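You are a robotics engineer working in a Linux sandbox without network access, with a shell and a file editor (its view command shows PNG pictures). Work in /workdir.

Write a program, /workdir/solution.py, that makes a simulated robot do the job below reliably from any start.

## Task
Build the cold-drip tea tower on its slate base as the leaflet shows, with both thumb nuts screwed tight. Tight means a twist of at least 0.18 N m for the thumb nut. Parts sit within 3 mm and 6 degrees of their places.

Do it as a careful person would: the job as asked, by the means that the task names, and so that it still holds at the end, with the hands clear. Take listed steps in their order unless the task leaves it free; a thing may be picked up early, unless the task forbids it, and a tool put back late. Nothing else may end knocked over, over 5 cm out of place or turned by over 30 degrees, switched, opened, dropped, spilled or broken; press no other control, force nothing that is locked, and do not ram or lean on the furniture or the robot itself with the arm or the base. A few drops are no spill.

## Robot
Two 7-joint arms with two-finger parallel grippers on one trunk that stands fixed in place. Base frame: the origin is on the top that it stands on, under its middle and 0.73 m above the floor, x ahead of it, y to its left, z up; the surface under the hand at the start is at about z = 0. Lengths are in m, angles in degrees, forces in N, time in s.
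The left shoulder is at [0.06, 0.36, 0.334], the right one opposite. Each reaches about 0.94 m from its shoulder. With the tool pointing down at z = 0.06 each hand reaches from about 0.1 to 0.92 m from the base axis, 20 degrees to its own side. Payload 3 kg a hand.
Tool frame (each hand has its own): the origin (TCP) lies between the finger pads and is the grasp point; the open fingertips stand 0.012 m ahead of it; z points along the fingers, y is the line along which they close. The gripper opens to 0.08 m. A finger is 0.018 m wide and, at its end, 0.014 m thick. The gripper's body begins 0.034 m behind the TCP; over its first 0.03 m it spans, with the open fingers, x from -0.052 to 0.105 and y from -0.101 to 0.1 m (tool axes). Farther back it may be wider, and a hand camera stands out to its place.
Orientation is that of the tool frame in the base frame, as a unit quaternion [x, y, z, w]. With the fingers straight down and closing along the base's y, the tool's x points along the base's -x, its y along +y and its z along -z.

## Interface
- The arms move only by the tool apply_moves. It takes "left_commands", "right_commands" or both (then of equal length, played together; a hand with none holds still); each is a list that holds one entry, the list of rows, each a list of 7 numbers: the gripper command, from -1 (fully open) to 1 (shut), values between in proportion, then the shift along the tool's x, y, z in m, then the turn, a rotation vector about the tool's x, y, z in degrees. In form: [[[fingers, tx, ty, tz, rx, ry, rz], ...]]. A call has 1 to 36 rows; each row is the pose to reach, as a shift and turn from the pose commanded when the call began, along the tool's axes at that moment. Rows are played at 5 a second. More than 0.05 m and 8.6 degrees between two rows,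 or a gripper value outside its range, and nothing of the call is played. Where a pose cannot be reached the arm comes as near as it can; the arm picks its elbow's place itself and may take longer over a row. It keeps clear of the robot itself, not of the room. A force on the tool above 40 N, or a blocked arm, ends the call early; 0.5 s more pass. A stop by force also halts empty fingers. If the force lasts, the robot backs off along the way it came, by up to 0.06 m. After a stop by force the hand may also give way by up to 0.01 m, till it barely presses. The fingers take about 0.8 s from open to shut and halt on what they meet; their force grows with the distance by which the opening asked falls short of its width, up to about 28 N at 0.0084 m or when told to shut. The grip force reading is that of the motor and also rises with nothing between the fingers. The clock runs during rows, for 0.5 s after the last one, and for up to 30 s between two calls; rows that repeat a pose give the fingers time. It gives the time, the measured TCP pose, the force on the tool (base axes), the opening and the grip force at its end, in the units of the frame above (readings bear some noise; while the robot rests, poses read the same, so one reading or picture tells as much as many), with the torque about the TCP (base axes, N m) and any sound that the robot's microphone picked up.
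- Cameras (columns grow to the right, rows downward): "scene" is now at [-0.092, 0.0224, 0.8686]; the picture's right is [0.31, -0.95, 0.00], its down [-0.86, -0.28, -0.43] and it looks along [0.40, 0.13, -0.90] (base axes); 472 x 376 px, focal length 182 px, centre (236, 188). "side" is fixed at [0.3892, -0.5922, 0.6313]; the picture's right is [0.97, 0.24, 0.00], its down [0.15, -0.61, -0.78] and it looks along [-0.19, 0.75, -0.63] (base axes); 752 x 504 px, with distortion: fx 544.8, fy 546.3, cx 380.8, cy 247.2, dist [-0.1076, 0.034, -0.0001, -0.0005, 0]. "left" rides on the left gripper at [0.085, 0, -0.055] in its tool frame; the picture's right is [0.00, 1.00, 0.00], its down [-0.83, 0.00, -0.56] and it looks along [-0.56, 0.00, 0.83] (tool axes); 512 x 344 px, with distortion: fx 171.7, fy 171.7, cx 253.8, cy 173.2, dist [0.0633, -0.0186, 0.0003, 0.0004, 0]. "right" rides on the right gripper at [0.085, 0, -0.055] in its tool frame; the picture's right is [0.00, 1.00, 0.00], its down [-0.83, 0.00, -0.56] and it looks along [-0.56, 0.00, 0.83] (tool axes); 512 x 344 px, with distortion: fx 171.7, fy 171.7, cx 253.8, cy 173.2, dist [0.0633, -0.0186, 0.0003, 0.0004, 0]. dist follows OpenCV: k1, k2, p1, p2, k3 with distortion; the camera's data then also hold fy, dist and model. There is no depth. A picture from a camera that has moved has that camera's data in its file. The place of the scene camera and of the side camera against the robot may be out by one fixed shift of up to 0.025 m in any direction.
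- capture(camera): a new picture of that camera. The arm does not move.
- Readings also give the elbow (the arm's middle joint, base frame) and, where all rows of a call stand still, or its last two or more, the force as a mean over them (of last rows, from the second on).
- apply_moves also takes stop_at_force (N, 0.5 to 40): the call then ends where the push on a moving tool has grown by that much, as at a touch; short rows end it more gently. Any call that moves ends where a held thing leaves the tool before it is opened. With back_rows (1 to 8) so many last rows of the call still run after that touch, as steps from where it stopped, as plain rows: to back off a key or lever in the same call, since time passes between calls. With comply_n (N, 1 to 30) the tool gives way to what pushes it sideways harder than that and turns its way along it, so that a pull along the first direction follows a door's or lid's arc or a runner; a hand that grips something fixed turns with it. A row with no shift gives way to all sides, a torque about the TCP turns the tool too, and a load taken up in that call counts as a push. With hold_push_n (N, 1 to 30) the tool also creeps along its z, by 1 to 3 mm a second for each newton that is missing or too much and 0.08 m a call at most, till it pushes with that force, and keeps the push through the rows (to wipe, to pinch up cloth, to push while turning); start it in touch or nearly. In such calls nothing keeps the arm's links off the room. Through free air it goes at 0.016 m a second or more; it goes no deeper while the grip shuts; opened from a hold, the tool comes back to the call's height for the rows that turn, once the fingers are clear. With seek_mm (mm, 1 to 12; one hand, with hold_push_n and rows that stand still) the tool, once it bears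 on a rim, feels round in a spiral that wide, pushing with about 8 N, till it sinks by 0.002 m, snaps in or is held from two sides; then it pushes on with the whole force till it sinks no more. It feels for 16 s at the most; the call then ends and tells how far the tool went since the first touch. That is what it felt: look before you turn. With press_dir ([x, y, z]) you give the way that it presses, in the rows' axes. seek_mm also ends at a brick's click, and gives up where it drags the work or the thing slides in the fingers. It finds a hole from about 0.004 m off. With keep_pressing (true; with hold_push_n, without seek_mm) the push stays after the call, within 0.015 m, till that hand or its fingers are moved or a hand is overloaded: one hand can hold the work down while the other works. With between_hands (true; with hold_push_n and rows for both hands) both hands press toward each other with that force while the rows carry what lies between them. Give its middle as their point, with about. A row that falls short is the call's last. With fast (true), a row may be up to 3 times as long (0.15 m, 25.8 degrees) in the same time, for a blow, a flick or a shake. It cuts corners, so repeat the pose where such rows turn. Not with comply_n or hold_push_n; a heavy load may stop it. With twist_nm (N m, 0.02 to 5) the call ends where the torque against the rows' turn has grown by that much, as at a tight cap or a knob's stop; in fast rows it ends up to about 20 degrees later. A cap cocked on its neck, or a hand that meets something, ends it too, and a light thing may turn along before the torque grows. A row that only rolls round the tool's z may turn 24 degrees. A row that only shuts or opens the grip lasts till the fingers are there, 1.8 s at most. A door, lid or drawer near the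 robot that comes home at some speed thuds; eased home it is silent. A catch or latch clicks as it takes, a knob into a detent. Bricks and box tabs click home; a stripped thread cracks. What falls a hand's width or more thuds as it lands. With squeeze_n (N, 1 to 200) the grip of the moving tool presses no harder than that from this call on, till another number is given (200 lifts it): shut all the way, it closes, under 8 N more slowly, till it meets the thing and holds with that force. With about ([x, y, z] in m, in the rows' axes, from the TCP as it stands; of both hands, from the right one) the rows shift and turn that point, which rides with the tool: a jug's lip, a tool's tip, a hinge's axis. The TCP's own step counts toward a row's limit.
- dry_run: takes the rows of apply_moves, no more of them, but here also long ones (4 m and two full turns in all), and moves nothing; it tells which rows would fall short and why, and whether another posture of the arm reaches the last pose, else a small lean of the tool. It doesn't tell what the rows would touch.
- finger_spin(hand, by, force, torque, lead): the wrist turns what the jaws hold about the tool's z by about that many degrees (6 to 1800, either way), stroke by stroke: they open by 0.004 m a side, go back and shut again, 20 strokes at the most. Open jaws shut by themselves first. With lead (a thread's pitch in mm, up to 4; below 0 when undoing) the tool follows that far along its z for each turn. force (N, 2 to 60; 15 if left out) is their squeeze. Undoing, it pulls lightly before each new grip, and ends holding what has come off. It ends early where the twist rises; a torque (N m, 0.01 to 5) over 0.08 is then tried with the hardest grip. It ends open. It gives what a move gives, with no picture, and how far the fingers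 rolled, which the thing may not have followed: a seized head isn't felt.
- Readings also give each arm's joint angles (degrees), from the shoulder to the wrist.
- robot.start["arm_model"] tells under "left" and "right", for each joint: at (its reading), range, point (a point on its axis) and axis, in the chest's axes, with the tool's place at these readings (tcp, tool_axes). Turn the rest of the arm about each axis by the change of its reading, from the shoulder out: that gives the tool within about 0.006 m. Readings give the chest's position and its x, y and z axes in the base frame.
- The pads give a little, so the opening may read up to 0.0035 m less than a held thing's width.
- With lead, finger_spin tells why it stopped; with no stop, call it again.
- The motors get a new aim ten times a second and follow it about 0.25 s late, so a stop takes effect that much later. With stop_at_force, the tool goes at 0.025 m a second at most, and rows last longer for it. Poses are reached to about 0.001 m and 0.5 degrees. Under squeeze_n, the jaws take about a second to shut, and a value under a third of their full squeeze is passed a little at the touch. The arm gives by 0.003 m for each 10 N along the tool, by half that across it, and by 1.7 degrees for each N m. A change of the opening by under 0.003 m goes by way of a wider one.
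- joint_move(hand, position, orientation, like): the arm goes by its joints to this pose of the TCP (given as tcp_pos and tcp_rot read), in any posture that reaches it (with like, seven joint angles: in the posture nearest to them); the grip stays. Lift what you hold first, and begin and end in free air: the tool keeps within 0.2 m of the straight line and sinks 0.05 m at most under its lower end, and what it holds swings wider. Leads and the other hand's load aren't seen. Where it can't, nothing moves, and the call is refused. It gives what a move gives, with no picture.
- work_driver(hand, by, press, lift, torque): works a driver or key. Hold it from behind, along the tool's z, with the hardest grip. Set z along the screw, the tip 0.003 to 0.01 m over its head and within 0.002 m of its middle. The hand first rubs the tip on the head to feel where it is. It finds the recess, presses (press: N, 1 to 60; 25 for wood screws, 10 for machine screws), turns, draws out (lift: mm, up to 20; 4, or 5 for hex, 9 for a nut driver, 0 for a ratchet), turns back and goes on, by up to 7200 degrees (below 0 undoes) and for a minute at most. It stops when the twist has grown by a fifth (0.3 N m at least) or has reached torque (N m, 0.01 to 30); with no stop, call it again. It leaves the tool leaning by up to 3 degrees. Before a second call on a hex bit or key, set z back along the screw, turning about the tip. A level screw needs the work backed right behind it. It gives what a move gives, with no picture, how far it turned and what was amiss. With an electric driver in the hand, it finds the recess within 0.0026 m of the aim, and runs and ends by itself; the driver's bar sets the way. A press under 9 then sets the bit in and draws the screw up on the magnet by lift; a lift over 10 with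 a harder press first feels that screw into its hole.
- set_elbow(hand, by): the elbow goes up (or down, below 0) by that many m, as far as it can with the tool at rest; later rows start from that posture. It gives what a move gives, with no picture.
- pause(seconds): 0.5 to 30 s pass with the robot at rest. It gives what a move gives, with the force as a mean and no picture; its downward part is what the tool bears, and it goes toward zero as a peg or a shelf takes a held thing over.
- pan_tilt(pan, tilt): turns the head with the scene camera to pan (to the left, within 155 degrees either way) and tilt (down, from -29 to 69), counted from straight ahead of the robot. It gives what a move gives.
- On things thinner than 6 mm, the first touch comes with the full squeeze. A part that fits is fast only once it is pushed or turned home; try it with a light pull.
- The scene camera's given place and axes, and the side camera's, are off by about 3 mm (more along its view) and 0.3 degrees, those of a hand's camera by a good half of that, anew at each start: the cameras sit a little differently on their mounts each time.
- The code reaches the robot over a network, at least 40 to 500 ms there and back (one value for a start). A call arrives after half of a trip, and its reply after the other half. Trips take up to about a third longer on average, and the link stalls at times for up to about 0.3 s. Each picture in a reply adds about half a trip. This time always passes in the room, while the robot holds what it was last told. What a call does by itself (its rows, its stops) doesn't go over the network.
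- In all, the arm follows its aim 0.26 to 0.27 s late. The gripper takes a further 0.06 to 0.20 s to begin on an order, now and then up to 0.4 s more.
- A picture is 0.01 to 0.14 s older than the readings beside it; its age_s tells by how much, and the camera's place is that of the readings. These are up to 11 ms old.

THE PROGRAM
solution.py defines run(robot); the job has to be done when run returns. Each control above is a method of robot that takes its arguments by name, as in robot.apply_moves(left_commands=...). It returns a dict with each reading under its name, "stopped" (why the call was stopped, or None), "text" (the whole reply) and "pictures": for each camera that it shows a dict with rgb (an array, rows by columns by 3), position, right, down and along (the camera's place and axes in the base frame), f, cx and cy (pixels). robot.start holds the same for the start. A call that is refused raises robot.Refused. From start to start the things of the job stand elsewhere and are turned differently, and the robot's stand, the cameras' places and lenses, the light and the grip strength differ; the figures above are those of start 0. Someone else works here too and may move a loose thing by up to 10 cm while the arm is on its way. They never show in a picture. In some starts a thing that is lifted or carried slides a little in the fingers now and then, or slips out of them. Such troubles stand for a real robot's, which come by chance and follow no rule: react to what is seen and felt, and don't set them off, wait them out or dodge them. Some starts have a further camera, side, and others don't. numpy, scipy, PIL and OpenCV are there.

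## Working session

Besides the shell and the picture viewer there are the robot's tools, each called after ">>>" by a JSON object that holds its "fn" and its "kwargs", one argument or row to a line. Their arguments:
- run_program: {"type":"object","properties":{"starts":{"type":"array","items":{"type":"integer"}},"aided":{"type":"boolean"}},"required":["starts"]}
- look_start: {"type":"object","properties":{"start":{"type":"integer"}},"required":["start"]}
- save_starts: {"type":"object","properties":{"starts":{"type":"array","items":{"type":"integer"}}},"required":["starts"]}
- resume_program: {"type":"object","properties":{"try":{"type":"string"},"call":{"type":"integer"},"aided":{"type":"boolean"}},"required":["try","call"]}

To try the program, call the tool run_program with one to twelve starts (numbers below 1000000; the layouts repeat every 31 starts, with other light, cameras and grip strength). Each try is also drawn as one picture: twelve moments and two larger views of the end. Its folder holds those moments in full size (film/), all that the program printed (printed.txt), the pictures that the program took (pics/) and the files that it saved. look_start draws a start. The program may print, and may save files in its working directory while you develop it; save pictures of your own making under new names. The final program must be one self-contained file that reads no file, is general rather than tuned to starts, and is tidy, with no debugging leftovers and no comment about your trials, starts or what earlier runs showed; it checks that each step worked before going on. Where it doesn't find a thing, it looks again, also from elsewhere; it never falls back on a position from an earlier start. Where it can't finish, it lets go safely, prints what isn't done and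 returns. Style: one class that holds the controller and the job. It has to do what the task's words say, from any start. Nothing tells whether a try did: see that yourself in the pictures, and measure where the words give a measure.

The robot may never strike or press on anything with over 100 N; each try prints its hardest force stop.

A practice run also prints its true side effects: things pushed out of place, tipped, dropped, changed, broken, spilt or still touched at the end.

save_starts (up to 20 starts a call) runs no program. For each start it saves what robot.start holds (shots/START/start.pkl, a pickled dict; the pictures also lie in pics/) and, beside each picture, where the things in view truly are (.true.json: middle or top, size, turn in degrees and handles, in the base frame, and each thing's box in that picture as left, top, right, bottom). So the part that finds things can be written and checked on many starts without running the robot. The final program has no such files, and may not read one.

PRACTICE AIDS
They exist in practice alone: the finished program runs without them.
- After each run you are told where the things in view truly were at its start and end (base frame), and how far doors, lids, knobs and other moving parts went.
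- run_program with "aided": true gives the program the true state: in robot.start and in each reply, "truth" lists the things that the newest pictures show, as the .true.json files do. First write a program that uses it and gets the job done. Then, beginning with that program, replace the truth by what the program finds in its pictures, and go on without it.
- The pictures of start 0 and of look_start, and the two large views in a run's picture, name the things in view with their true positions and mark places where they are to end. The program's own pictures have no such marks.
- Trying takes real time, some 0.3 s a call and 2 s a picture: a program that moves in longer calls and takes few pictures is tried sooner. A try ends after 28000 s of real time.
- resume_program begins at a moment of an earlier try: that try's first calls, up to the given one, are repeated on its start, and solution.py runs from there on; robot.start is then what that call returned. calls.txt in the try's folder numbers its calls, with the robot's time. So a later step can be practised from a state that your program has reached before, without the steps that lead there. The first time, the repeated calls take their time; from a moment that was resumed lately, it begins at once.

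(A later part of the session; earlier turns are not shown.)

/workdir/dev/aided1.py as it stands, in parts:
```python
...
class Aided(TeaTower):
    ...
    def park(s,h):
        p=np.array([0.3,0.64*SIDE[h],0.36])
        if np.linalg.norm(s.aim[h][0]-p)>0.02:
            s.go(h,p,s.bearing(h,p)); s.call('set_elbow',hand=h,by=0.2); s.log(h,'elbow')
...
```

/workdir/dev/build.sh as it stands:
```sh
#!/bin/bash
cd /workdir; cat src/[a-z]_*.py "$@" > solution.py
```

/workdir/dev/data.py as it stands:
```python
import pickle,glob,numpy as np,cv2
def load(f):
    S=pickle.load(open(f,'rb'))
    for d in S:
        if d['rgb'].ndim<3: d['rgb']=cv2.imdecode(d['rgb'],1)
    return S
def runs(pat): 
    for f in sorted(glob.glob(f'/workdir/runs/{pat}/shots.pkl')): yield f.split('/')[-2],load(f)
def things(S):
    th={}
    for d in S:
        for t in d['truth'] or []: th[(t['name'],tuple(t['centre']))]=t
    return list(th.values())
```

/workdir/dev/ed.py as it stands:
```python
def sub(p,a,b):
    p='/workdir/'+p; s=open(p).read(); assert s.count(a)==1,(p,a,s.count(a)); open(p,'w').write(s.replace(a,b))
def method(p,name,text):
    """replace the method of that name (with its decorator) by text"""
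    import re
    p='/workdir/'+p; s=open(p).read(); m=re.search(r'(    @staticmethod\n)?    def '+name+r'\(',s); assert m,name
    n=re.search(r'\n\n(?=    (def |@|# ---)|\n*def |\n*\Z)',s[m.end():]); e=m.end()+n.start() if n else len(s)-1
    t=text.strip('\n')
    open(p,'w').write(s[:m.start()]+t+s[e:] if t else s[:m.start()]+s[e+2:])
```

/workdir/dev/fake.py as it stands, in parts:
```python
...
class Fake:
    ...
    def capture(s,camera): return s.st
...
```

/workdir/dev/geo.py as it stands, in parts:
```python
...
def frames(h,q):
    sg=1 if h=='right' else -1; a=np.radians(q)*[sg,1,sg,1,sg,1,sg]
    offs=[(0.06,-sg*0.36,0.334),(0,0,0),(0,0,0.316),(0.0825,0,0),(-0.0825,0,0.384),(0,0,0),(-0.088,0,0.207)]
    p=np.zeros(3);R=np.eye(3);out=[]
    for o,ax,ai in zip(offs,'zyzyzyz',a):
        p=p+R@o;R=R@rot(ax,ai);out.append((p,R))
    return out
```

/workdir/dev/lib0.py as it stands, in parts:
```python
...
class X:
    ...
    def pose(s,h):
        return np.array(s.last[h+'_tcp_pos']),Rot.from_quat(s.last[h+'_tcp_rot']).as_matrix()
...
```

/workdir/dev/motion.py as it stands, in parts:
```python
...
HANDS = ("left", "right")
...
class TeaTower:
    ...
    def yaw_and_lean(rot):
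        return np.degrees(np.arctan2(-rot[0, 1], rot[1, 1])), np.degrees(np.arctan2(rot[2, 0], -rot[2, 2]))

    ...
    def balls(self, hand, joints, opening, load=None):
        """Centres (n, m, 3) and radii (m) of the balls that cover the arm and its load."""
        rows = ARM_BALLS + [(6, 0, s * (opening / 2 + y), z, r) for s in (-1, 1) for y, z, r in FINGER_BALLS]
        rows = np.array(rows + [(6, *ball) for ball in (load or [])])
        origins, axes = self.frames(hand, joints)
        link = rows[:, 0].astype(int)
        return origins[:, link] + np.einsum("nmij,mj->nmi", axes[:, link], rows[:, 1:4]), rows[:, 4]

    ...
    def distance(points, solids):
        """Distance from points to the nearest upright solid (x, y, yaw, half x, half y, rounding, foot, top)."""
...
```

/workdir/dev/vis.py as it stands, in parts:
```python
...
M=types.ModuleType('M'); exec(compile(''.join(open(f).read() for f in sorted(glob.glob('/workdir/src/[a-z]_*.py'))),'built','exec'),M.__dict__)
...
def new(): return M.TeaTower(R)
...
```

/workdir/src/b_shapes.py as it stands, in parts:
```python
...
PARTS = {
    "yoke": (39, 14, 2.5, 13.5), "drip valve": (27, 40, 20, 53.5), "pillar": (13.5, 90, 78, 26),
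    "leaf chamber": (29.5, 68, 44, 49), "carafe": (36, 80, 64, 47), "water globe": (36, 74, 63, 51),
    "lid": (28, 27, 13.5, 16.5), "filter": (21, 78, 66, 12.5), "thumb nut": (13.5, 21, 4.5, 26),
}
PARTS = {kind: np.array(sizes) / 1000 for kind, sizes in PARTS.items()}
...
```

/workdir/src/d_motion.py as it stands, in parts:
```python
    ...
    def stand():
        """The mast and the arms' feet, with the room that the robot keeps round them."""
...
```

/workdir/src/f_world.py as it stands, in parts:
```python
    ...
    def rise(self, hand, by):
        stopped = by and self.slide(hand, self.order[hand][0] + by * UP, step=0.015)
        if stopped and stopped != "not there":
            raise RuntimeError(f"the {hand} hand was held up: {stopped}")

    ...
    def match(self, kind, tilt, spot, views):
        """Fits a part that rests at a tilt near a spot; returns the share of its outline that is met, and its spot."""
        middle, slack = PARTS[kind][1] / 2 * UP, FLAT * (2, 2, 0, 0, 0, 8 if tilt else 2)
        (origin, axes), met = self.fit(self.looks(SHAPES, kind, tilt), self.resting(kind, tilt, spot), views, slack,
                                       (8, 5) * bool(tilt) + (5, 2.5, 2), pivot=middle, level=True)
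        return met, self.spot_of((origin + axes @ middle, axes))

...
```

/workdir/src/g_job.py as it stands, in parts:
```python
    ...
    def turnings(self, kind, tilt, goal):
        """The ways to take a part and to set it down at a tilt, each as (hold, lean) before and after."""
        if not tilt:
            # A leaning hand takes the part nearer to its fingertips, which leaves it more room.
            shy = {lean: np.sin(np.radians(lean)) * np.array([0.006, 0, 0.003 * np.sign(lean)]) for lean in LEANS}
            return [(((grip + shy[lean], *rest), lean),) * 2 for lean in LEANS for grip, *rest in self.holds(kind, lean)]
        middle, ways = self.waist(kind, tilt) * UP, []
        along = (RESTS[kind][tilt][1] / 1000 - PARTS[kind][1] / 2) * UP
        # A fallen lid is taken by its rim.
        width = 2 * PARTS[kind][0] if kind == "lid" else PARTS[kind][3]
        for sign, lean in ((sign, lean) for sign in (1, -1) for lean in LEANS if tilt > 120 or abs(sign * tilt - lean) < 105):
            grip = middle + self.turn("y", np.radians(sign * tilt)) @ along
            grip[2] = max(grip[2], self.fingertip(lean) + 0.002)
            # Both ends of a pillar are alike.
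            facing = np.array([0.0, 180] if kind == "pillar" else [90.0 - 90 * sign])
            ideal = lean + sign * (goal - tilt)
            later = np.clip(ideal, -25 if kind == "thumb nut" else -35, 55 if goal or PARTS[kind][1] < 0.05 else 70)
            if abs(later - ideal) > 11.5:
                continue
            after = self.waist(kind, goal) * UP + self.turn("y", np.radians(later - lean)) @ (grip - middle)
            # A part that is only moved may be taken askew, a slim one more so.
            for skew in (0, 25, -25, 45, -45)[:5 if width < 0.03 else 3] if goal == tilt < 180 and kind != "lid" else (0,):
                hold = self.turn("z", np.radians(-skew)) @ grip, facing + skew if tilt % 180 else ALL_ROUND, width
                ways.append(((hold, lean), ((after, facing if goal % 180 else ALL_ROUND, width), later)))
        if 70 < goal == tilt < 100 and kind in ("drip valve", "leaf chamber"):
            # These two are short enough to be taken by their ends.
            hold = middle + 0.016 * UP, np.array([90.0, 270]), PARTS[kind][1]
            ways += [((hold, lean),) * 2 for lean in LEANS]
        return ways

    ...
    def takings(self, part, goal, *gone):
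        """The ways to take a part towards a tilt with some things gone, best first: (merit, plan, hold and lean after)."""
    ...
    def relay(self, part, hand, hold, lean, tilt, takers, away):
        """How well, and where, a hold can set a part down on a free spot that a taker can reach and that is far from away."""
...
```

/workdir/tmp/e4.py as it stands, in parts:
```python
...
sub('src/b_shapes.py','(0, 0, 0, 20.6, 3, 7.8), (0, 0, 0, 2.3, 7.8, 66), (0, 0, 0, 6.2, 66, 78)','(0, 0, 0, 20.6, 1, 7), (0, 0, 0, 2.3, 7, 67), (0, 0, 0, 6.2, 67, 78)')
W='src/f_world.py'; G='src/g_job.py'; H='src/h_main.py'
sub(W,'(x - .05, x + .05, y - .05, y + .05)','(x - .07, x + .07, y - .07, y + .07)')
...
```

```bash
cd /workdir && cp -r src tmp/src_5 && cat > tmp/w75.py <<'E'
import sys; sys.path[:0]=['dev','tmp']
from vis import *
m=pickle.load(open('runs/036_start75/marks.pkl','rb')); ks=sorted(m); print(ks[:30])
k=[k for k in ks if k>460][0]
T=new(); T.__dict__.update(pickle.loads(m[k]))
print(T.base,T.leaflet); 
for p in T.loose: print(p)
part=[p for p in T.loose if p['kind']=='thumb nut'][0]
for pick,way,after in T.takings(part,0)[:8]:
    print(round(pick,2),way['hand'],way['lean'],way['pick_yaw'],after[1], T.relay(part,way['hand'],*after,0,M.HANDS,None))
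E
OMP_NUM_THREADS=1 python3 tmp/w75.py
```

```text
[0, 50, 77, 103, 114, 141, 207, 237, 259, 304, 320, 344, 373, 396, 423, 448, 473, 498, 523, 542, 567, 596, 621, 646, 671, 696, 721, 746, 771, 796]
[ 0.29  0.2  95.53] [ 0.64  0.22 -1.31]
{'kind': 'drip valve', 'spot': array([0.33, 0.01, 0.  ]), 'tilt': 0, 'unsure': False}
{'kind': 'leaf chamber', 'spot': array([0.19, 0.56, 0.  ]), 'tilt': 0, 'unsure': False}
{'kind': 'water globe', 'spot': array([ 0.46, -0.13,  0.  ]), 'tilt': 0, 'unsure': False}
{'kind': 'lid', 'spot': array([ 0.25, -0.14,  0.  ]), 'tilt': 0, 'unsure': False}
{'kind': 'filter', 'spot': array([0.46, 0.21, 0.  ]), 'tilt': 0, 'unsure': False}
{'kind': 'thumb nut', 'spot': array([ 0.4 ,  0.52, 90.  ]), 'tilt': 90, 'unsure': True}
1.03 left -25 180.0 55 (np.float64(0.03705063358194691), {'hand': 'left', 'hold': (array([0.  , 0.  , 0.02]), array([  0.,  10.,  20.,  30.,  40.,  50.,  60.,  70.,  80.,  90., 100., 110., 120., 130., 140., 150., 160., 170., 180., 190., 200., 210., 220., 230., 240., 250., 260., 270., 280., 290., 300., 310.,
       320., 330., 340., 350.]), np.float64(0.026)), 'lean': np.int64(55), 'tilt': 0, 'spot': array([0.58, 0.54, 0.  ]), 'yaw': np.float64(110.0)})
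0.45 left -30 180.0 55 (np.float64(0.024890744790183675), {'hand': 'left', 'hold': (array([0.  , 0.  , 0.02]), array([  0.,  10.,  20.,  30.,  40.,  50.,  60.,  70.,  80.,  90., 100., 110., 120., 130., 140., 150., 160., 170., 180., 190., 200., 210., 220., 230., 240., 250., 260., 270., 280., 290., 300., 310.,
       320., 330., 340., 350.]), np.float64(0.026)), 'lean': np.int64(55), 'tilt': 0, 'spot': array([0.44, 0.48, 0.  ]), 'yaw': np.float64(110.0)})
-0.04 left 55 0.0 -25 (np.float64(1.0272745518312716), {'hand': 'left', 'hold': (array([-0.  ,  0.  ,  0.02]), array([  0.,  10.,  20.,  30.,  40.,  50.,  60.,  70.,  80.,  90., 100., 110., 120., 130., 140., 150., 160., 170., 180., 190., 200., 210., 220., 230., 240., 250., 260., 270., 280., 290., 300., 310.,
       320., 330., 340., 350.]), np.float64(0.026)), 'lean': np.int64(-25), 'tilt': 0, 'spot': array([0.4 , 0.52, 0.  ]), 'yaw': np.float64(260.0)})
-0.21 left -35 180.0 55 (np.float64(0.0068291190552014405), {'hand': 'left', 'hold': (array([0.  , 0.  , 0.02]), array([  0.,  10.,  20.,  30.,  40.,  50.,  60.,  70.,  80.,  90., 100., 110., 120., 130., 140., 150., 160., 170., 180., 190., 200., 210., 220., 230., 240., 250., 260., 270., 280., 290., 300., 310.,
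       320., 330., 340., 350.]), np.float64(0.026)), 'lean': np.int64(55), 'tilt': 0, 'spot': array([0.44, 0.56, 0.  ]), 'yaw': np.float64(100.0)})
-0.46 left 60 0.0 -25 (np.float64(1.0270697389469936), {'hand': 'left', 'hold': (array([-0.  ,  0.  ,  0.02]), array([  0.,  10.,  20.,  30.,  40.,  50.,  60.,  70.,  80.,  90., 100., 110., 120., 130., 140., 150., 160., 170., 180., 190., 200., 210., 220., 230., 240., 250., 260., 270., 280., 290., 300., 310.,
       320., 330., 340., 350.]), np.float64(0.026)), 'lean': np.int64(-25), 'tilt': 0, 'spot': array([0.4 , 0.52, 0.  ]), 'yaw': np.float64(260.0)})
-11.5 right -25 180.0 55 (np.float64(0.037050633581938816), {'hand': 'right', 'hold': (array([0.  , 0.  , 0.02]), array([  0.,  10.,  20.,  30.,  40.,  50.,  60.,  70.,  80.,  90., 100., 110., 120., 130., 140., 150., 160., 170., 180., 190., 200., 210., 220., 230., 240., 250., 260., 270., 280., 290., 300., 310.,
       320., 330., 340., 350.]), np.float64(0.026)), 'lean': np.int64(55), 'tilt': 0, 'spot': array([ 0.22, -0.02,  0.  ]), 'yaw': np.float64(120.0)})
-11.5 right -30 180.0 55 (np.float64(0.024890744790189226), {'hand': 'right', 'hold': (array([0.  , 0.  , 0.02]), array([  0.,  10.,  20.,  30.,  40.,  50.,  60.,  70.,  80.,  90., 100., 110., 120., 130., 140., 150., 160., 170., 180., 190., 200., 210., 220., 230., 240., 250., 260., 270., 280., 290., 300., 310.,
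       320., 330., 340., 350.]), np.float64(0.026)), 'lean': np.int64(55), 'tilt': 0, 'spot': array([ 0.48, -0.26,  0.  ]), 'yaw': np.float64(300.0)})
-11.5 right -35 180.0 55 (np.float64(0.006829119055197739), {'hand': 'right', 'hold': (array([0.  , 0.  , 0.02]), array([  0.,  10.,  20.,  30.,  40.,  50.,  60.,  70.,  80.,  90., 100., 110., 120., 130., 140., 150., 160., 170., 180., 190., 200., 210., 220., 230., 240., 250., 260., 270., 280., 290., 300., 310.,
       320., 330., 340., 350.]), np.float64(0.026)), 'lean': np.int64(55), 'tilt': 0, 'spot': array([ 0.56, -0.34,  0.  ]), 'yaw': np.float64(280.0)})
```

```bash
cd /workdir && python3 - <<'E'
import sys; sys.path[:0]=['dev']
from ed import *
sub('src/g_job.py','''            later = np.clip(ideal, -25 if kind == "thumb nut" else -35, 55 if goal or PARTS[kind][1] < 0.05 else 70)
            if abs(later - ideal) > 11.5:
                continue
''','''            # The table limits the hand's lean, but a part that is set down a little askew settles by itself.
            later = np.clip(ideal, *((-25, 45) if kind == "thumb nut" else (-35, 55 if goal or PARTS[kind][1] < 0.05 else 70)))
            if abs(later - ideal) > (20 if kind == "thumb nut" else 11.5):
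                continue
''')
E
export OMP_NUM_THREADS=1; (timeout 500 python3 tmp/fall5.py 1 14 "thumb nut" > tmp/p1.txt 2>&1 &) ; cat > tmp/oth.py <<'E'
import sys,re; sys.path[:0]=['dev','tmp']
from vis import *
T=new()
rows=[]
for f in sorted(glob.glob('runs/03[0-9]_*/log.txt')):
    q={}
    for l in open(f):
        m=re.match(r'\s*(\d+)\s+\S+\s+([lr]) (\S+) .* q (\[[^\]]*\])(.*)',l)
        if not m: continue
        h='left' if m[2]=='l' else 'right'; q[h]=np.radians(eval(m[4]))
        if len(q)==2:
            why=re.findall(r'would meet the ([a-z\' ]*); short by ([0-9.]+) m',m[5])
            rows.append((f[5:-8],int(m[1]),h,q['left'],q['right'],why,m[3],m[5]))
pickle.dump(rows,open('tmp/oth.pkl','wb'))
for r in rows:
    if r[5] and r[5][0][0]=='other arm' and r[0][:3] in('035','036'):
        o='left' if r[2]=='right' else 'right'; me=r[3 if r[2]=='left' else 4]; ot=r[4 if r[2]=='left' else 3]
        O,A=T.frames(r[2],me[None])
        print(r[0],r[1],r[2][0],(O[0,6]*1000).round(),np.round(T.yaw_and_lean(A[0,6])),np.degrees(ot).round()[:4],r[5][0][1])
E
python3 tmp/oth.py | cut -c1-130
```

```text
035_start1 105 r [152. 161. 157.] [97. 10.] [-54.   0. -49. 115.] 0.005
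035_start1 108 r [148. 163. 160.] [110.  10.] [-54.   0. -49. 115.] 0.02
035_start1 139 r [130. 237. 212.] [ 79. -24.] [-54.   0. -49. 115.] 0.01
035_start1 306 r [129. 234. 213.] [ 80. -24.] [-53.   0. -49. 115.] 0.009
035_start1 690 r [227. 195. 125.] [113.  10.] [-54.   0. -49. 115.] 0.005
035_start1 691 r [227. 195. 125.] [113.  10.] [-54.   0. -49. 115.] 0.004
035_start1 694 r [219. 202. 137.] [119.   9.] [-54.   0. -49. 115.] 0.014
035_start1 698 r [232. 195. 137.] [121.  11.] [-54.   0. -49. 115.] 0.016
035_start14 97 r [164. 127. 125.] [113.  15.] [-41.   0. -61. 114.] 0.005
035_start14 99 r [165. 125. 124.] [114.  16.] [-41.   0. -61. 114.] 0.004
035_start14 106 r [180. 141. 166.] [146.  22.] [-41.   0. -61. 114.] 0.005
035_start2 67 l [ 459. -269.  308.] [-180.   88.] [-33.   0. -70. 114.] 0.017
035_start2 115 l [ 468. -263.  312.] [-179.   88.] [-33.   0. -70. 114.] 0.019
035_start2 116 l [ 457. -270.  312.] [180.  88.] [-33.   0. -70. 114.] 0.022
035_start2 117 l [ 457. -270.  312.] [180.  88.] [-33.   0. -70. 114.] 0.017
035_start2 118 l [ 457. -270.  312.] [180.  88.] [-33.   0. -70. 114.] 0.013
035_start5 71 l [ 462. -270.  277.] [-170.   88.] [-42.  -1. -60. 115.] 0.022
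035_start5 73 l [ 458. -274.  275.] [-171.   88.] [-42.  -1. -60. 115.] 0.021
035_start5 75 l [ 458. -274.  275.] [-171.   88.] [-42.  -1. -60. 115.] 0.021
035_start5 77 l [ 458. -274.  275.] [-171.   88.] [-42.  -1. -60. 115.] 0.016
035_start5 99 l [ 463. -267.  272.] [-170.   88.] [-42.  -1. -60. 115.] 0.023
035_start5 101 l [ 460. -267.  263.] [-170.   88.] [-42.  -1. -60. 115.] 0.021
035_start5 103 l [ 460. -267.  263.] [-170.   88.] [-42.  -1. -60. 115.] 0.021
035_start5 105 l [ 460. -268.  275.] [-170.   87.] [-42.  -1. -60. 115.] 0.014
035_start5 165 l [ 466. -263.  402.] [-169.   88.] [-40.   0. -63. 115.] 0.017
035_start5 167 l [ 460. -271.  401.] [-170.   88.] [-40.   0. -63. 115.] 0.018
035_start5 172 l [ 463. -270.  403.] [-170.   88.] [-40.   0. -63. 115.] 0.013
035_start5 176 l [ 458. -268.  396.] [-170.   88.] [-40.   0. -63. 115.] 0.018
036_start63 109 l [ 231. -246.  284.] [-11.  16.] [-45.   0. -58. 114.] 0.014
036_start63 111 l [ 246. -246.  276.] [-10.  15.] [-45.   0. -58. 114.] 0.007
036_start63 162 l [ 400. -303.  225.] [-175.   45.] [-45.   0. -58. 114.] 0.014
036_start64 237 r [142. 193. 123.] [117.  -0.] [-45.   0. -58. 115.] 0.011
036_start64 238 r [142. 193. 123.] [117.  -0.] [-45.   0. -58. 115.] 0.009
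036_start64 241 r [134. 191. 136.] [116.  -0.] [-45.   0. -58. 115.] 0.011
036_start64 244 r [136. 194. 147.] [107.  -1.] [-45.   0. -58. 115.] 0.012
036_start64 245 r [137. 193. 162.] [107.  -1.] [-45.   0. -58. 115.] 0.015
036_start68 434 l [  68. -191.  249.] [-128.  -25.] [-47.  -1. -56. 115.] 0.012
036_start68 435 l [  68. -191.  249.] [-128.  -25.] [-47.  -1. -56. 115.] 0.006
036_start68 437 l [  68. -191.  249.] [-128.  -25.] [-47.  -1. -56. 115.] 0.003
036_start68 474 l [ 133. -115.  176.] [-76.  22.] [-40.   0. -62. 114.] 0.024
036_start68 495 l [  53. -142.  258.] [19. 22.] [-40.   0. -62. 114.] 0.03
036_start68 497 l [  53. -142.  258.] [19. 22.] [-40.   0. -62. 114.] 0.023
036_start72 196 r [200. 143. 228.] [97. 24.] [-36.   0. -66. 114.] 0.004
036_start72 197 r [200. 143. 228.] [97. 24.] [-36.   0. -66. 114.] 0.005
036_start72 198 r [200. 143. 228.] [97. 24.] [-36.   0. -66. 114.] 0.004
036_start72 206 r [193. 142. 225.] [98. 25.] [-36.   0. -66. 114.] 0.004
036_start72 223 r [197. 141. 219.] [98. 24.] [-36.   0. -66. 114.] 0.004
036_start72 248 r [194. 145. 207.] [98. 22.] [-36.   0. -66. 114.] 0.003
036_start72 765 l [ 110. -141.  156.] [-96.  13.] [-46.   0. -56. 114.] 0.003
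036_start72 767 l [ 118. -138.  153.] [-95.  13.] [-46.   0. -56. 114.] 0.015
036_start72 771 l [ 140. -149.  173.] [-93.  13.] [-46.   0. -56. 114.] 0.018
036_start73 342 r [112. 124. 238.] [20. 15.] [-47.  -1. -55. 115.] 0.021
036_start75 104 r [ 97. 160. 191.] [130.   0.] [-34.   0. -68. 114.] 0.01
036_start75 106 r [ 97. 162. 187.] [130.  -0.] [-34.   0. -68. 114.] 0.004
036_start75 110 r [106. 163. 194.] [128.   0.] [-34.   0. -68. 114.] 0.015
036_start75 113 r [107. 171. 201.] [129.  -0.] [-34.   0. -68. 114.] 0.017
036_start75 115 r [115. 168. 207.] [128.  -0.] [-34.   0. -68. 114.] 0.013
036_start75 369 l [ 215. -238.  131.] [-111.    0.] [-45.   0. -58. 115.] 0.008
036_start75 372 l [ 214. -238.  128.] [-118.    1.] [-45.   0. -58. 115.] 0.022
036_start75 374 l [ 210. -237.  131.] [-118.    0.] [-45.   0. -58. 115.] 0.014
036_start75 406 l [ 207. -248.  115.] [-144.    0.] [-32.  -1. -70. 115.] 0.007
036_start75 413 l [ 200. -257.   88.] [-144.   -1.] [-32.  -1. -70. 115.] 0.006
036_start75 414 l [ 200. -257.   88.] [-144.   -1.] [-32.  -1. -70. 115.] 0.009
036_start75 415 l [ 200. -257.   88.] [-144.   -1.] [-32.  -1. -70. 115.] 0.01
036_start83 272 r [268. 304. 137.] [-51.  15.] [-50.   0. -53. 115.] 0.007
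036_start83 473 l [ 167. -187.  212.] [-151.   -0.] [-53.   0. -49. 115.] 0.004
036_start83 475 l [ 167. -187.  212.] [-151.   -0.] [-53.   0. -49. 115.] 0.016
036_start89 36 r [204. 170. 232.] [160.  10.] [-42.   0. -60. 115.] 0.007
036_start89 38 r [206. 168. 222.] [161.  10.] [-42.   0. -60. 115.] 0.014
036_start89 42 r [217. 197. 232.] [159.  10.] [-42.   0. -60. 115.] 0.005
036_start89 92 r [275. 228. 245.] [41. -0.] [-67.   0. -35. 115.] 0.015
036_start89 94 r [275. 230. 240.] [42. -0.] [-67.   0. -35. 115.] 0.006
036_start89 98 r [265. 232. 247.] [42. -0.] [-67.   0. -35. 115.] 0.015
036_start89 102 r [268. 219. 247.] [41.  0.] [-67.   0. -35. 115.] 0.006
036_start89 270 r [203. 226. 248.] [137.   0.] [-64.   0. -38. 115.] 0.006
036_start89 272 r [209. 230. 252.] [136.  -0.] [-64.   0. -38. 115.] 0.006
036_start89 276 r [206. 232. 271.] [137.  -0.] [-64.   0. -38. 115.] 0.011
036_start89 280 r [212. 224. 262.] [140.   0.] [-64.   0. -38. 115.] 0.014
036_start89 407 r [215. 229. 255.] [155.   0.] [-34.  -1. -69. 115.] 0.007
036_start89 408 r [205. 232. 256.] [156.  -0.] [-34.  -1. -69. 115.] 0.006
036_start89 411 r [216. 228. 261.] [155.  -0.] [-34.  -1. -69. 115.] 0.01
036_start89 414 r [215. 224. 273.] [160.   0.] [-34.  -1. -69. 115.] 0.015
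036_start89 479 r [222. 204. 245.] [-8. 15.] [-34.  -1. -68. 115.] 0.018
036_start89 481 r [227. 207. 248.] [-10.  15.] [-34.  -1. -68. 115.] 0.01
036_start89 484 r [232. 210. 279.] [-8. 15.] [-34.  -1. -68. 115.] 0.019
036_start89 488 r [236. 196. 285.] [-23.  15.] [-34.  -1. -68. 115.] 0.012
036_start89 677 r [202. 220. 168.] [116.   1.] [-41.   0. -61. 114.] 0.007
036_start89 679 r [203. 222. 177.] [116.  -0.] [-41.   0. -61. 114.] 0.006
036_start89 683 r [214. 229. 199.] [109.   0.] [-41.   0. -61. 114.] 0.011
036_start89 687 r [203. 231. 197.] [101.   0.] [-41.   0. -61. 114.] 0.011
036_start89 743 r [204. 209. 175.] [-106.    1.] [-43.   0. -60. 114.] 0.012
036_start89 745 r [202. 209. 174.] [-107.    1.] [-43.   0. -60. 114.] 0.01
036_start89 749 r [231. 191. 239.] [-110.    0.] [-43.   0. -60. 114.] 0.019
036_start89 753 r [231. 193. 231.] [-103.    0.] [-43.   0. -60. 114.] 0.012
036_start89 809 r [201. 221. 170.] [98.  1.] [-42.   0. -60. 114.] 0.01
036_start89 810 r [201. 221. 170.] [98.  1.] [-42.   0. -60. 114.] 0.005
036_start89 813 r [216. 229. 199.] [91.  0.] [-42.   0. -60. 114.] 0.013
036_start89 816 r [216. 206. 217.] [79.  1.] [-42.   0. -60. 114.] 0.01
036_start89 872 r [203. 223. 178.] [134.  -0.] [-41.  -1. -61. 115.] 0.003
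036_start89 873 r [203. 223. 178.] [134.  -0.] [-41.  -1. -61. 115.] 0.008
036_start89 876 r [204. 231. 199.] [128.  -0.] [-41.  -1. -61. 115.] 0.01
036_start89 879 r [214. 232. 199.] [120.  -1.] [-41.  -1. -61. 115.] 0.01
036_start89 936 r [202. 206. 167.] [-139.   15.] [-42.   0. -60. 114.] 0.006
036_start89 938 r [215. 199. 170.] [-141.   15.] [-42.   0. -60. 114.] 0.009
036_start89 1001 r [205. 228. 172.] [ 59. -14.] [-42.   0. -60. 114.] 0.017
036_start89 1003 r [197. 233. 181.] [ 60. -15.] [-42.   0. -60. 114.] 0.008
036_start89 1075 r [197. 249. 192.] [ 2. 15.] [-42.   0. -60. 114.] 0.018
036_start89 1077 r [197. 249. 192.] [ 2. 15.] [-42.   0. -60. 114.] 0.015
036_start92 67 r [285. 341. 209.] [100. -15.] [-51.   0. -51. 114.] 0.021
036_start92 68 r [285. 341. 209.] [100. -15.] [-51.   0. -51. 114.] 0.015
036_start92 79 r [269. 274. 262.] [100. -15.] [-51.   0. -51. 114.] 0.015
036_start92 80 r [257. 278. 259.] [101. -15.] [-51.   0. -51. 114.] 0.012
036_start92 88 r [284. 342. 215.] [100. -15.] [-51.   0. -51. 114.] 0.01
036_start92 89 r [284. 342. 215.] [100. -15.] [-51.   0. -51. 114.] 0.023
036_start92 90 r [284. 342. 215.] [100. -15.] [-51.   0. -51. 114.] 0.023
036_start92 137 r [285. 341. 235.] [100. -15.] [-41.   0. -61. 114.] 0.015
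036_start92 138 r [285. 341. 235.] [100. -15.] [-41.   0. -61. 114.] 0.017
036_start92 149 r [260. 261. 336.] [100. -15.] [-41.   0. -61. 114.] 0.006
036_start92 199 r [290. 341. 241.] [101. -16.] [-42.  -1. -61. 115.] 0.018
036_start92 200 r [288. 341. 241.] [100. -16.] [-42.  -1. -61. 115.] 0.014
036_start92 323 r [ 83. 109. 165.] [58. 24.] [-41.   0. -62. 114.] 0.003
036_start92 324 r [ 83. 109. 165.] [58. 24.] [-41.   0. -62. 114.] 0.017
036_start92 346 r [ 60. 230. 216.] [110. -26.] [-41.   0. -62. 114.] 0.019
036_start92 347 r [ 60. 230. 216.] [110. -26.] [-41.   0. -62. 114.] 0.022
036_start92 376 r [122. 152. 166.] [79. 10.] [-42.  -1. -60. 115.] 0.016
036_start92 377 r [122. 152. 166.] [79. 10.] [-42.  -1. -60. 115.] 0.008
036_start92 381 r [130. 142. 160.] [77. 13.] [-42.  -1. -60. 115.] 0.025
036_start92 384 r [124. 155. 165.] [80.  9.] [-42.  -1. -60. 115.] 0.012
036_start92 433 r [ 63. 217. 243.] [-40.  45.] [-42.   0. -61. 114.] 0.009
036_start92 434 r [ 75. 223. 250.] [-41.  45.] [-42.   0. -61. 114.] 0.022
036_start92 435 r [ 74. 216. 242.] [-41.  44.] [-42.   0. -61. 114.] 0.026
036_start92 436 r [ 74. 216. 242.] [-41.  44.] [-42.   0. -61. 114.] 0.025
036_start92 437 r [ 70. 215. 242.] [-41.  44.] [-42.   0. -61. 114.] 0.01
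```

```bash
cd /workdir && export OMP_NUM_THREADS=1; cat > tmp/oth2.py <<'E'
import sys,re; sys.path[:0]=['dev','tmp']
from vis import *
T=new(); rows=pickle.load(open('tmp/oth.pkl','rb'))
def gap(r):
    h=r[2]; o='left' if h=='right' else 'right'; me=r[3 if h=='left' else 4]; ot=r[4 if h=='left' else 3]
    a,ra=T.balls(h,me[None],.06); b,rb=T.balls(o,ot[None],.08)
    d=np.linalg.norm(a[0][:,None]-b[0][None],axis=2)-ra[:,None]-rb; i,j=np.unravel_index(d.argmin(),d.shape)
    s=(T.distance(a[0][4:],T.stand())-ra[4:])
    return d.min(),i,j,s.min()
st=[];ok=[]
for r in rows:
    if r[0][:3] not in('035','036'): continue
    g=gap(r)
    if r[5] and r[5][0][0]=='other arm': st.append(g); print(r[0],r[1],r[2][0],round(g[0]*1000),g[1],g[2],round(g[3]*1000),end=' | ')
    elif 'reach' not in r[7] and g[0]<.04: ok.append((round(g[0]*1000),int(g[1]),int(g[2])))
print(); print(sorted(ok)[:80])
E
python3 tmp/oth2.py; cat tmp/p1.txt; cat dev/m_api.py | head -30
```

```text
035_start1 105 r 9 12 1 71 | 035_start1 108 r 7 12 1 67 | 035_start1 139 r 0 63 1 40 | 035_start1 306 r 1 63 1 33 | 035_start1 690 r 11 12 1 77 | 035_start1 691 r 11 12 1 77 | 035_start1 694 r 4 12 1 74 | 035_start1 698 r 12 12 1 85 | 035_start14 97 r 14 12 1 64 | 035_start14 99 r 13 12 1 61 | 035_start14 106 r 5 12 1 57 | 035_start2 67 l 28 12 1 83 | 035_start2 115 l 38 12 1 91 | 035_start2 116 l 26 12 1 81 | 035_start2 117 l 26 12 1 81 | 035_start2 118 l 26 12 1 81 | 035_start5 71 l 29 12 1 74 | 035_start5 73 l 26 12 1 69 | 035_start5 75 l 26 12 1 69 | 035_start5 77 l 26 12 1 69 | 035_start5 99 l 32 12 1 76 | 035_start5 101 l 32 12 1 73 | 035_start5 103 l 32 12 1 73 | 035_start5 105 l 28 12 1 73 | 035_start5 165 l 46 12 1 119 | 035_start5 167 l 40 12 1 112 | 035_start5 172 l 43 12 1 115 | 035_start5 176 l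 36 12 1 107 | 036_start63 109 l 17 65 1 87 | 036_start63 111 l 22 65 1 100 | 036_start63 162 l 23 12 1 92 | 036_start64 237 r 4 12 1 48 | 036_start64 238 r 4 12 1 48 | 036_start64 241 r 4 12 1 55 | 036_start64 244 r 3 13 1 59 | 036_start64 245 r 4 13 1 61 | 036_start68 434 l 17 31 1 38 | 036_start68 435 l 17 31 1 38 | 036_start68 437 l 17 31 1 38 | 036_start68 474 l 9 12 1 79 | 036_start68 495 l 11 30 1 44 | 036_start68 497 l 11 30 1 44 | 036_start72 196 r 18 13 1 95 | 036_start72 197 r 18 13 1 95 | 036_start72 198 r 18 13 1 95 | 036_start72 206 r 11 13 1 91 | 036_start72 223 r 14 13 1 93 | 036_start72 248 r 13 13 1 91 | 036_start72 765 l 8 12 1 49 | 036_start72 767 l 7 12 1 53 | 036_start72 771 l 8 13 1 74 | 036_start73 342 r 13 23 1 70 | 036_start75 104 r 14 16 1 33 | 036_start75 106 r 13 16 1 32 | 036_start75 110 r 18 16 1 43 | 036_start75 113 r 13 16 1 46 | 036_start75 115 r 16 61 1 50 | 036_start75 369 l 8 12 1 58 | 036_start75 372 l 7 12 1 55 | 036_start75 374 l 7 12 1 56 | 036_start75 406 l 1 12 1 42 | 036_start75 413 l -2 12 1 25 | 036_start75 414 l -2 12 1 25 | 036_start75 415 l -2 12 1 25 | 036_start83 272 r 13 10 1 77 | 036_start83 473 l 17 16 1 77 | 036_start83 475 l 17 16 1 77 | 036_start89 36 r 27 16 1 98 | 036_start89 38 r 25 16 1 97 | 036_start89 42 r 18 61 1 86 | 036_start89 92 r 19 23 1 87 | 036_start89 94 r 17 23 1 86 | 036_start89 98 r 9 23 1 77 | 036_start89 102 r 17 23 1 86 | 036_start89 270 r 9 61 1 76 | 036_start89 272 r 12 60 1 78 | 036_start89 276 r 8 60 1 79 | 036_start89 280 r 16 60 1 87 | 036_start89 407 r 15 60 1 80 | 036_start89 408 r 5 60 1 72 | 036_start89 411 r 16 60 1 83 | 036_start89 414 r 16 60 1 87 | 036_start89 479 r 19 65 1 91 | 036_start89 481 r 17 65 1 91 | 036_start89 484 r 24 65 1 106 | 036_start89 488 r 28 65 1 111 | 036_start89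 677 r 9 13 1 71 | 036_start89 679 r 12 13 1 72 | 036_start89 683 r 15 15 1 76 | 036_start89 687 r -3 15 1 62 | 036_start89 743 r -5 16 1 54 | 036_start89 745 r -6 16 1 53 | 036_start89 749 r 13 17 1 81 | 036_start89 753 r 19 17 1 86 | 036_start89 809 r 6 15 1 66 | 036_start89 810 r 6 15 1 66 | 036_start89 813 r -7 15 1 59 | 036_start89 816 r 3 23 1 67 | 036_start89 872 r 11 13 1 75 | 036_start89 873 r 11 13 1 75 | 036_start89 876 r 10 64 1 68 | 036_start89 879 r 16 64 1 74 | 036_start89 936 r -12 16 1 40 | 036_start89 938 r -5 16 1 51 | 036_start89 1001 r -14 15 1 33 | 036_start89 1003 r -20 15 1 26 | 036_start89 1075 r -2 65 1 44 | 036_start89 1077 r -2 65 1 44 | 036_start92 67 r 13 23 1 66 | 036_start92 68 r 13 23 1 66 | 036_start92 79 r 19 44 1 82 | 036_start92 80 r 10 44 1 72 | 036_start92 88 r 9 23 1 63 | 036_start92 89 r 9 23 1 63 | 036_start92 90 r 9 23 1 63 | 036_start92 137 r 16 23 1 66 | 036_start92 138 r 16 23 1 66 | 036_start92 149 r 30 44 1 115 | 036_start92 199 r 19 23 1 70 | 036_start92 200 r 18 23 1 69 | 036_start92 323 r 11 12 1 64 | 036_start92 324 r 11 12 1 64 | 036_start92 346 r -1 60 1 19 | 036_start92 347 r -1 60 1 19 | 036_start92 376 r 8 13 1 69 | 036_start92 377 r 8 13 1 69 | 036_start92 381 r 10 12 1 73 | 036_start92 384 r 7 13 1 68 | 036_start92 433 r -1 58 1 44 | 036_start92 434 r -2 58 1 41 | 036_start92 435 r 5 58 1 48 | 036_start92 436 r 5 58 1 48 | 036_start92 437 r 6 58 1 48 | 
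[(-20, 15, 1), (-10, 16, 1), (-6, 16, 1), (-6, 16, 1), (-5, 16, 1), (-1, 60, 1), (3, 65, 1), (3, 65, 1), (4, 15, 1), (4, 15, 1), (5, 15, 1), (6, 12, 1), (7, 12, 1), (7, 12, 1), (7, 12, 1), (8, 12, 1), (8, 15, 1), (8, 16, 1), (8, 61, 1), (9, 10, 1), (9, 10, 1), (9, 12, 1), (9, 12, 1), (9, 12, 1), (9, 12, 1), (9, 12, 1), (9, 16, 1), (9, 64, 1), (10, 12, 1), (10, 12, 1), (10, 12, 1), (10, 12, 1), (10, 12, 1), (10, 23, 1), (10, 23, 1), (10, 23, 1), (10, 61, 1), (10, 65, 1), (11, 10, 1), (11, 13, 1), (11, 13, 1), (11, 15, 1), (11, 23, 1), (11, 23, 1), (11, 23, 1), (11, 23, 1), (11, 30, 1), (11, 30, 1), (11, 44, 1), (12, 10, 1), (12, 10, 1), (12, 12, 1), (12, 13, 1), (12, 15, 1), (12, 15, 1), (12, 23, 1), (12, 23, 1), (12, 23, 1), (12, 60, 1), (12, 61, 1), (13, 10, 1), (13, 10, 1), (13, 10, 1), (13, 10, 1), (13, 10, 1), (13, 12, 1), (13, 12, 1), (13, 13, 1), (13, 13, 1), (13, 13, 1), (13, 16, 1), (13, 16, 1), (13, 17, 1), (13, 23, 1), (13, 23, 1), (13, 44, 1), (13, 61, 1), (13, 61, 1), (13, 61, 1), (14, 10, 1)]
6 8 thumb nut 90 [  0.17   0.29 271.09] OK roomr0>0 r-30>90 r-25>0 r0 take -0.59 10s
7 1 thumb nut 180 [  0.21   0.04 232.46] OK r-15>180 r45>90 l-25>0 l0 take 0.71 6s
class Main(Dev):
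    def main(s):
        print(np.degrees(s.limits).round().tolist())
        for hand in HANDS: s.rise(hand, max(0.36 - s.pose(hand)[0][2], 0))
        for hand in HANDS:
            s.travel(hand, *s.parking(hand))
            p, y = s.parking(hand)
            like = np.degrees(s.posture(hand, p[None], np.array([y]), np.zeros(1))[0][0])
            r = s.call('joint_move', hand=hand, position=p.tolist(), orientation=Rotation.from_matrix(s.attitude(y)).as_quat().tolist(), like=like.tolist())
            print(like.round(), r['text'][:300])
        h = 'left'
        s.travel(h, np.array([.35, .2, .36]), 0)
        def dry(rows, **k):
            try:
                r = s.robot.dry_run(left_commands=[rows], **k); print({a: b for a, b in r.items() if a not in s.robot.start or a in ('text',)})
            except Exception as e: print('refused', e)
        dry([[-1, 0, 0, .1, 0, 0, 0]])
        dry([[-1, 0, 0, .1, 0, 0, 0], [-1, .3, -.2, .1, 0, 0, 0], [-1, 0, 0, .1, 0, 0, 0]])
        for opts, dz in (({}, 0), ({}, .00013), ({'twist_nm': .1}, .00013), ({'fast': True, 'twist_nm': .1}, .00013), ({'stop_at_force': 10, 'twist_nm': .1}, 0)):
            for sign in (1, -1):
                try: s.call('apply_moves', left_commands=[[[-1, 0, 0, sign * dz * i, 0, 0, sign * 24 * i] for i in range(1, 5)]], **opts)
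                except Exception as e: print('refused', opts, dz, e)
        for q, yaw in (((.3, -.1, .36), -30), ((.2, .5, .36), 60), ((.5, .3, .36), 0)):
            q = np.array(q); like = np.degrees(s.posture(h, q[None], np.array([yaw]), np.zeros(1))[0][0])
            s.call('joint_move', hand=h, position=q.tolist(), orientation=Rotation.from_matrix(s.attitude(yaw)).as_quat().tolist(), like=like.tolist()); print(like.round())
```

```bash
cd /workdir && cat > dev/m_room.py <<'E'
class Main(Dev):
    def main(s):
        for hand in HANDS: s.rise(hand, max(0.36 - s.pose(hand)[0][2], 0))
        for hand in HANDS: s.park(hand)
        ims = []
        for pan in (125, -125):
            s.robot.pan_tilt(pan=pan, tilt=35); ims.append(s.robot.capture(camera='scene')['pictures']['scene']['rgb'])
        cv2.imwrite('room.png', cv2.resize(np.hstack(ims)[..., ::-1], None, fx=1.5, fy=1.5))
E
dev/build.sh dev/harness.py dev/m_room.py; cat tmp/p1.txt
```

```text
6 8 thumb nut 90 [  0.17   0.29 271.09] OK roomr0>0 r-30>90 r-25>0 r0 take -0.59 10s
7 1 thumb nut 180 [  0.21   0.04 232.46] OK r-15>180 r45>90 l-25>0 l0 take 0.71 6s
10 25 thumb nut 90 [  0.26   0.52 227.94] FAIL  take -0.07 3s
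```

>>> {"fn": "run_program", "kwargs": {
  "starts": [89],
  "aided": true
}}

```text
start 89: the program ran to its end; ended at 35 s after 12 calls; force stops 0; side effects: none; picture: runs/037_start89/film.png
truly, at the start (base frame, m): slate base middle [0.264, 0.238, 0.07], turned 172.0 degrees; carafe middle [0.212, 0.5, 0.04], turned -94.0 degrees; pillar middle [0.214, 0.398, 0.045], turned 5.0 degrees; pillar middle [0.466, 0.197, 0.045], turned 65.0 degrees; yoke middle [0.417, 0.438, 0.007], turned -86.0 degrees; leaf chamber middle [0.272, 0.592, 0.034], turned 179.0 degrees; filter middle [0.318, 0.036, 0.039], turned -98.0 degrees; drip valve middle [0.475, -0.053, 0.02], turned 87.0 degrees; water globe middle [0.456, 0.033, 0.037], turned 81.0 degrees; globe lid middle [0.357, -0.193, 0.014], turned -150.0 degrees; thumb nut middle [0.336, 0.429, 0.011], turned -26.0 degrees; thumb nut middle [0.228, 0.037, 0.011], turned 73.0 degrees; leaflet middle [0.64, 0.19, 0.133], turned -93.0 degrees
truly, at the end (base frame, m): slate base middle [0.264, 0.238, 0.07], turned 172.0 degrees; carafe middle [0.212, 0.5, 0.04], turned -94.0 degrees; pillar middle [0.214, 0.398, 0.045], turned 5.0 degrees; pillar middle [0.466, 0.197, 0.045], turned 65.0 degrees; yoke middle [0.417, 0.438, 0.007], turned -86.0 degrees; leaf chamber middle [0.272, 0.592, 0.034], turned 179.0 degrees; filter middle [0.318, 0.036, 0.039], turned -98.0 degrees; drip valve middle [0.475, -0.053, 0.02], turned 87.0 degrees; water globe middle [0.456, 0.033, 0.037], turned 81.0 degrees; globe lid middle [0.357, -0.193, 0.014], turned -150.0 degrees; thumb nut middle [0.336, 0.429, 0.011], turned -26.0 degrees; thumb nut middle [0.228, 0.037, 0.011], turned 73.0 degrees
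built 0 cpu 0
```

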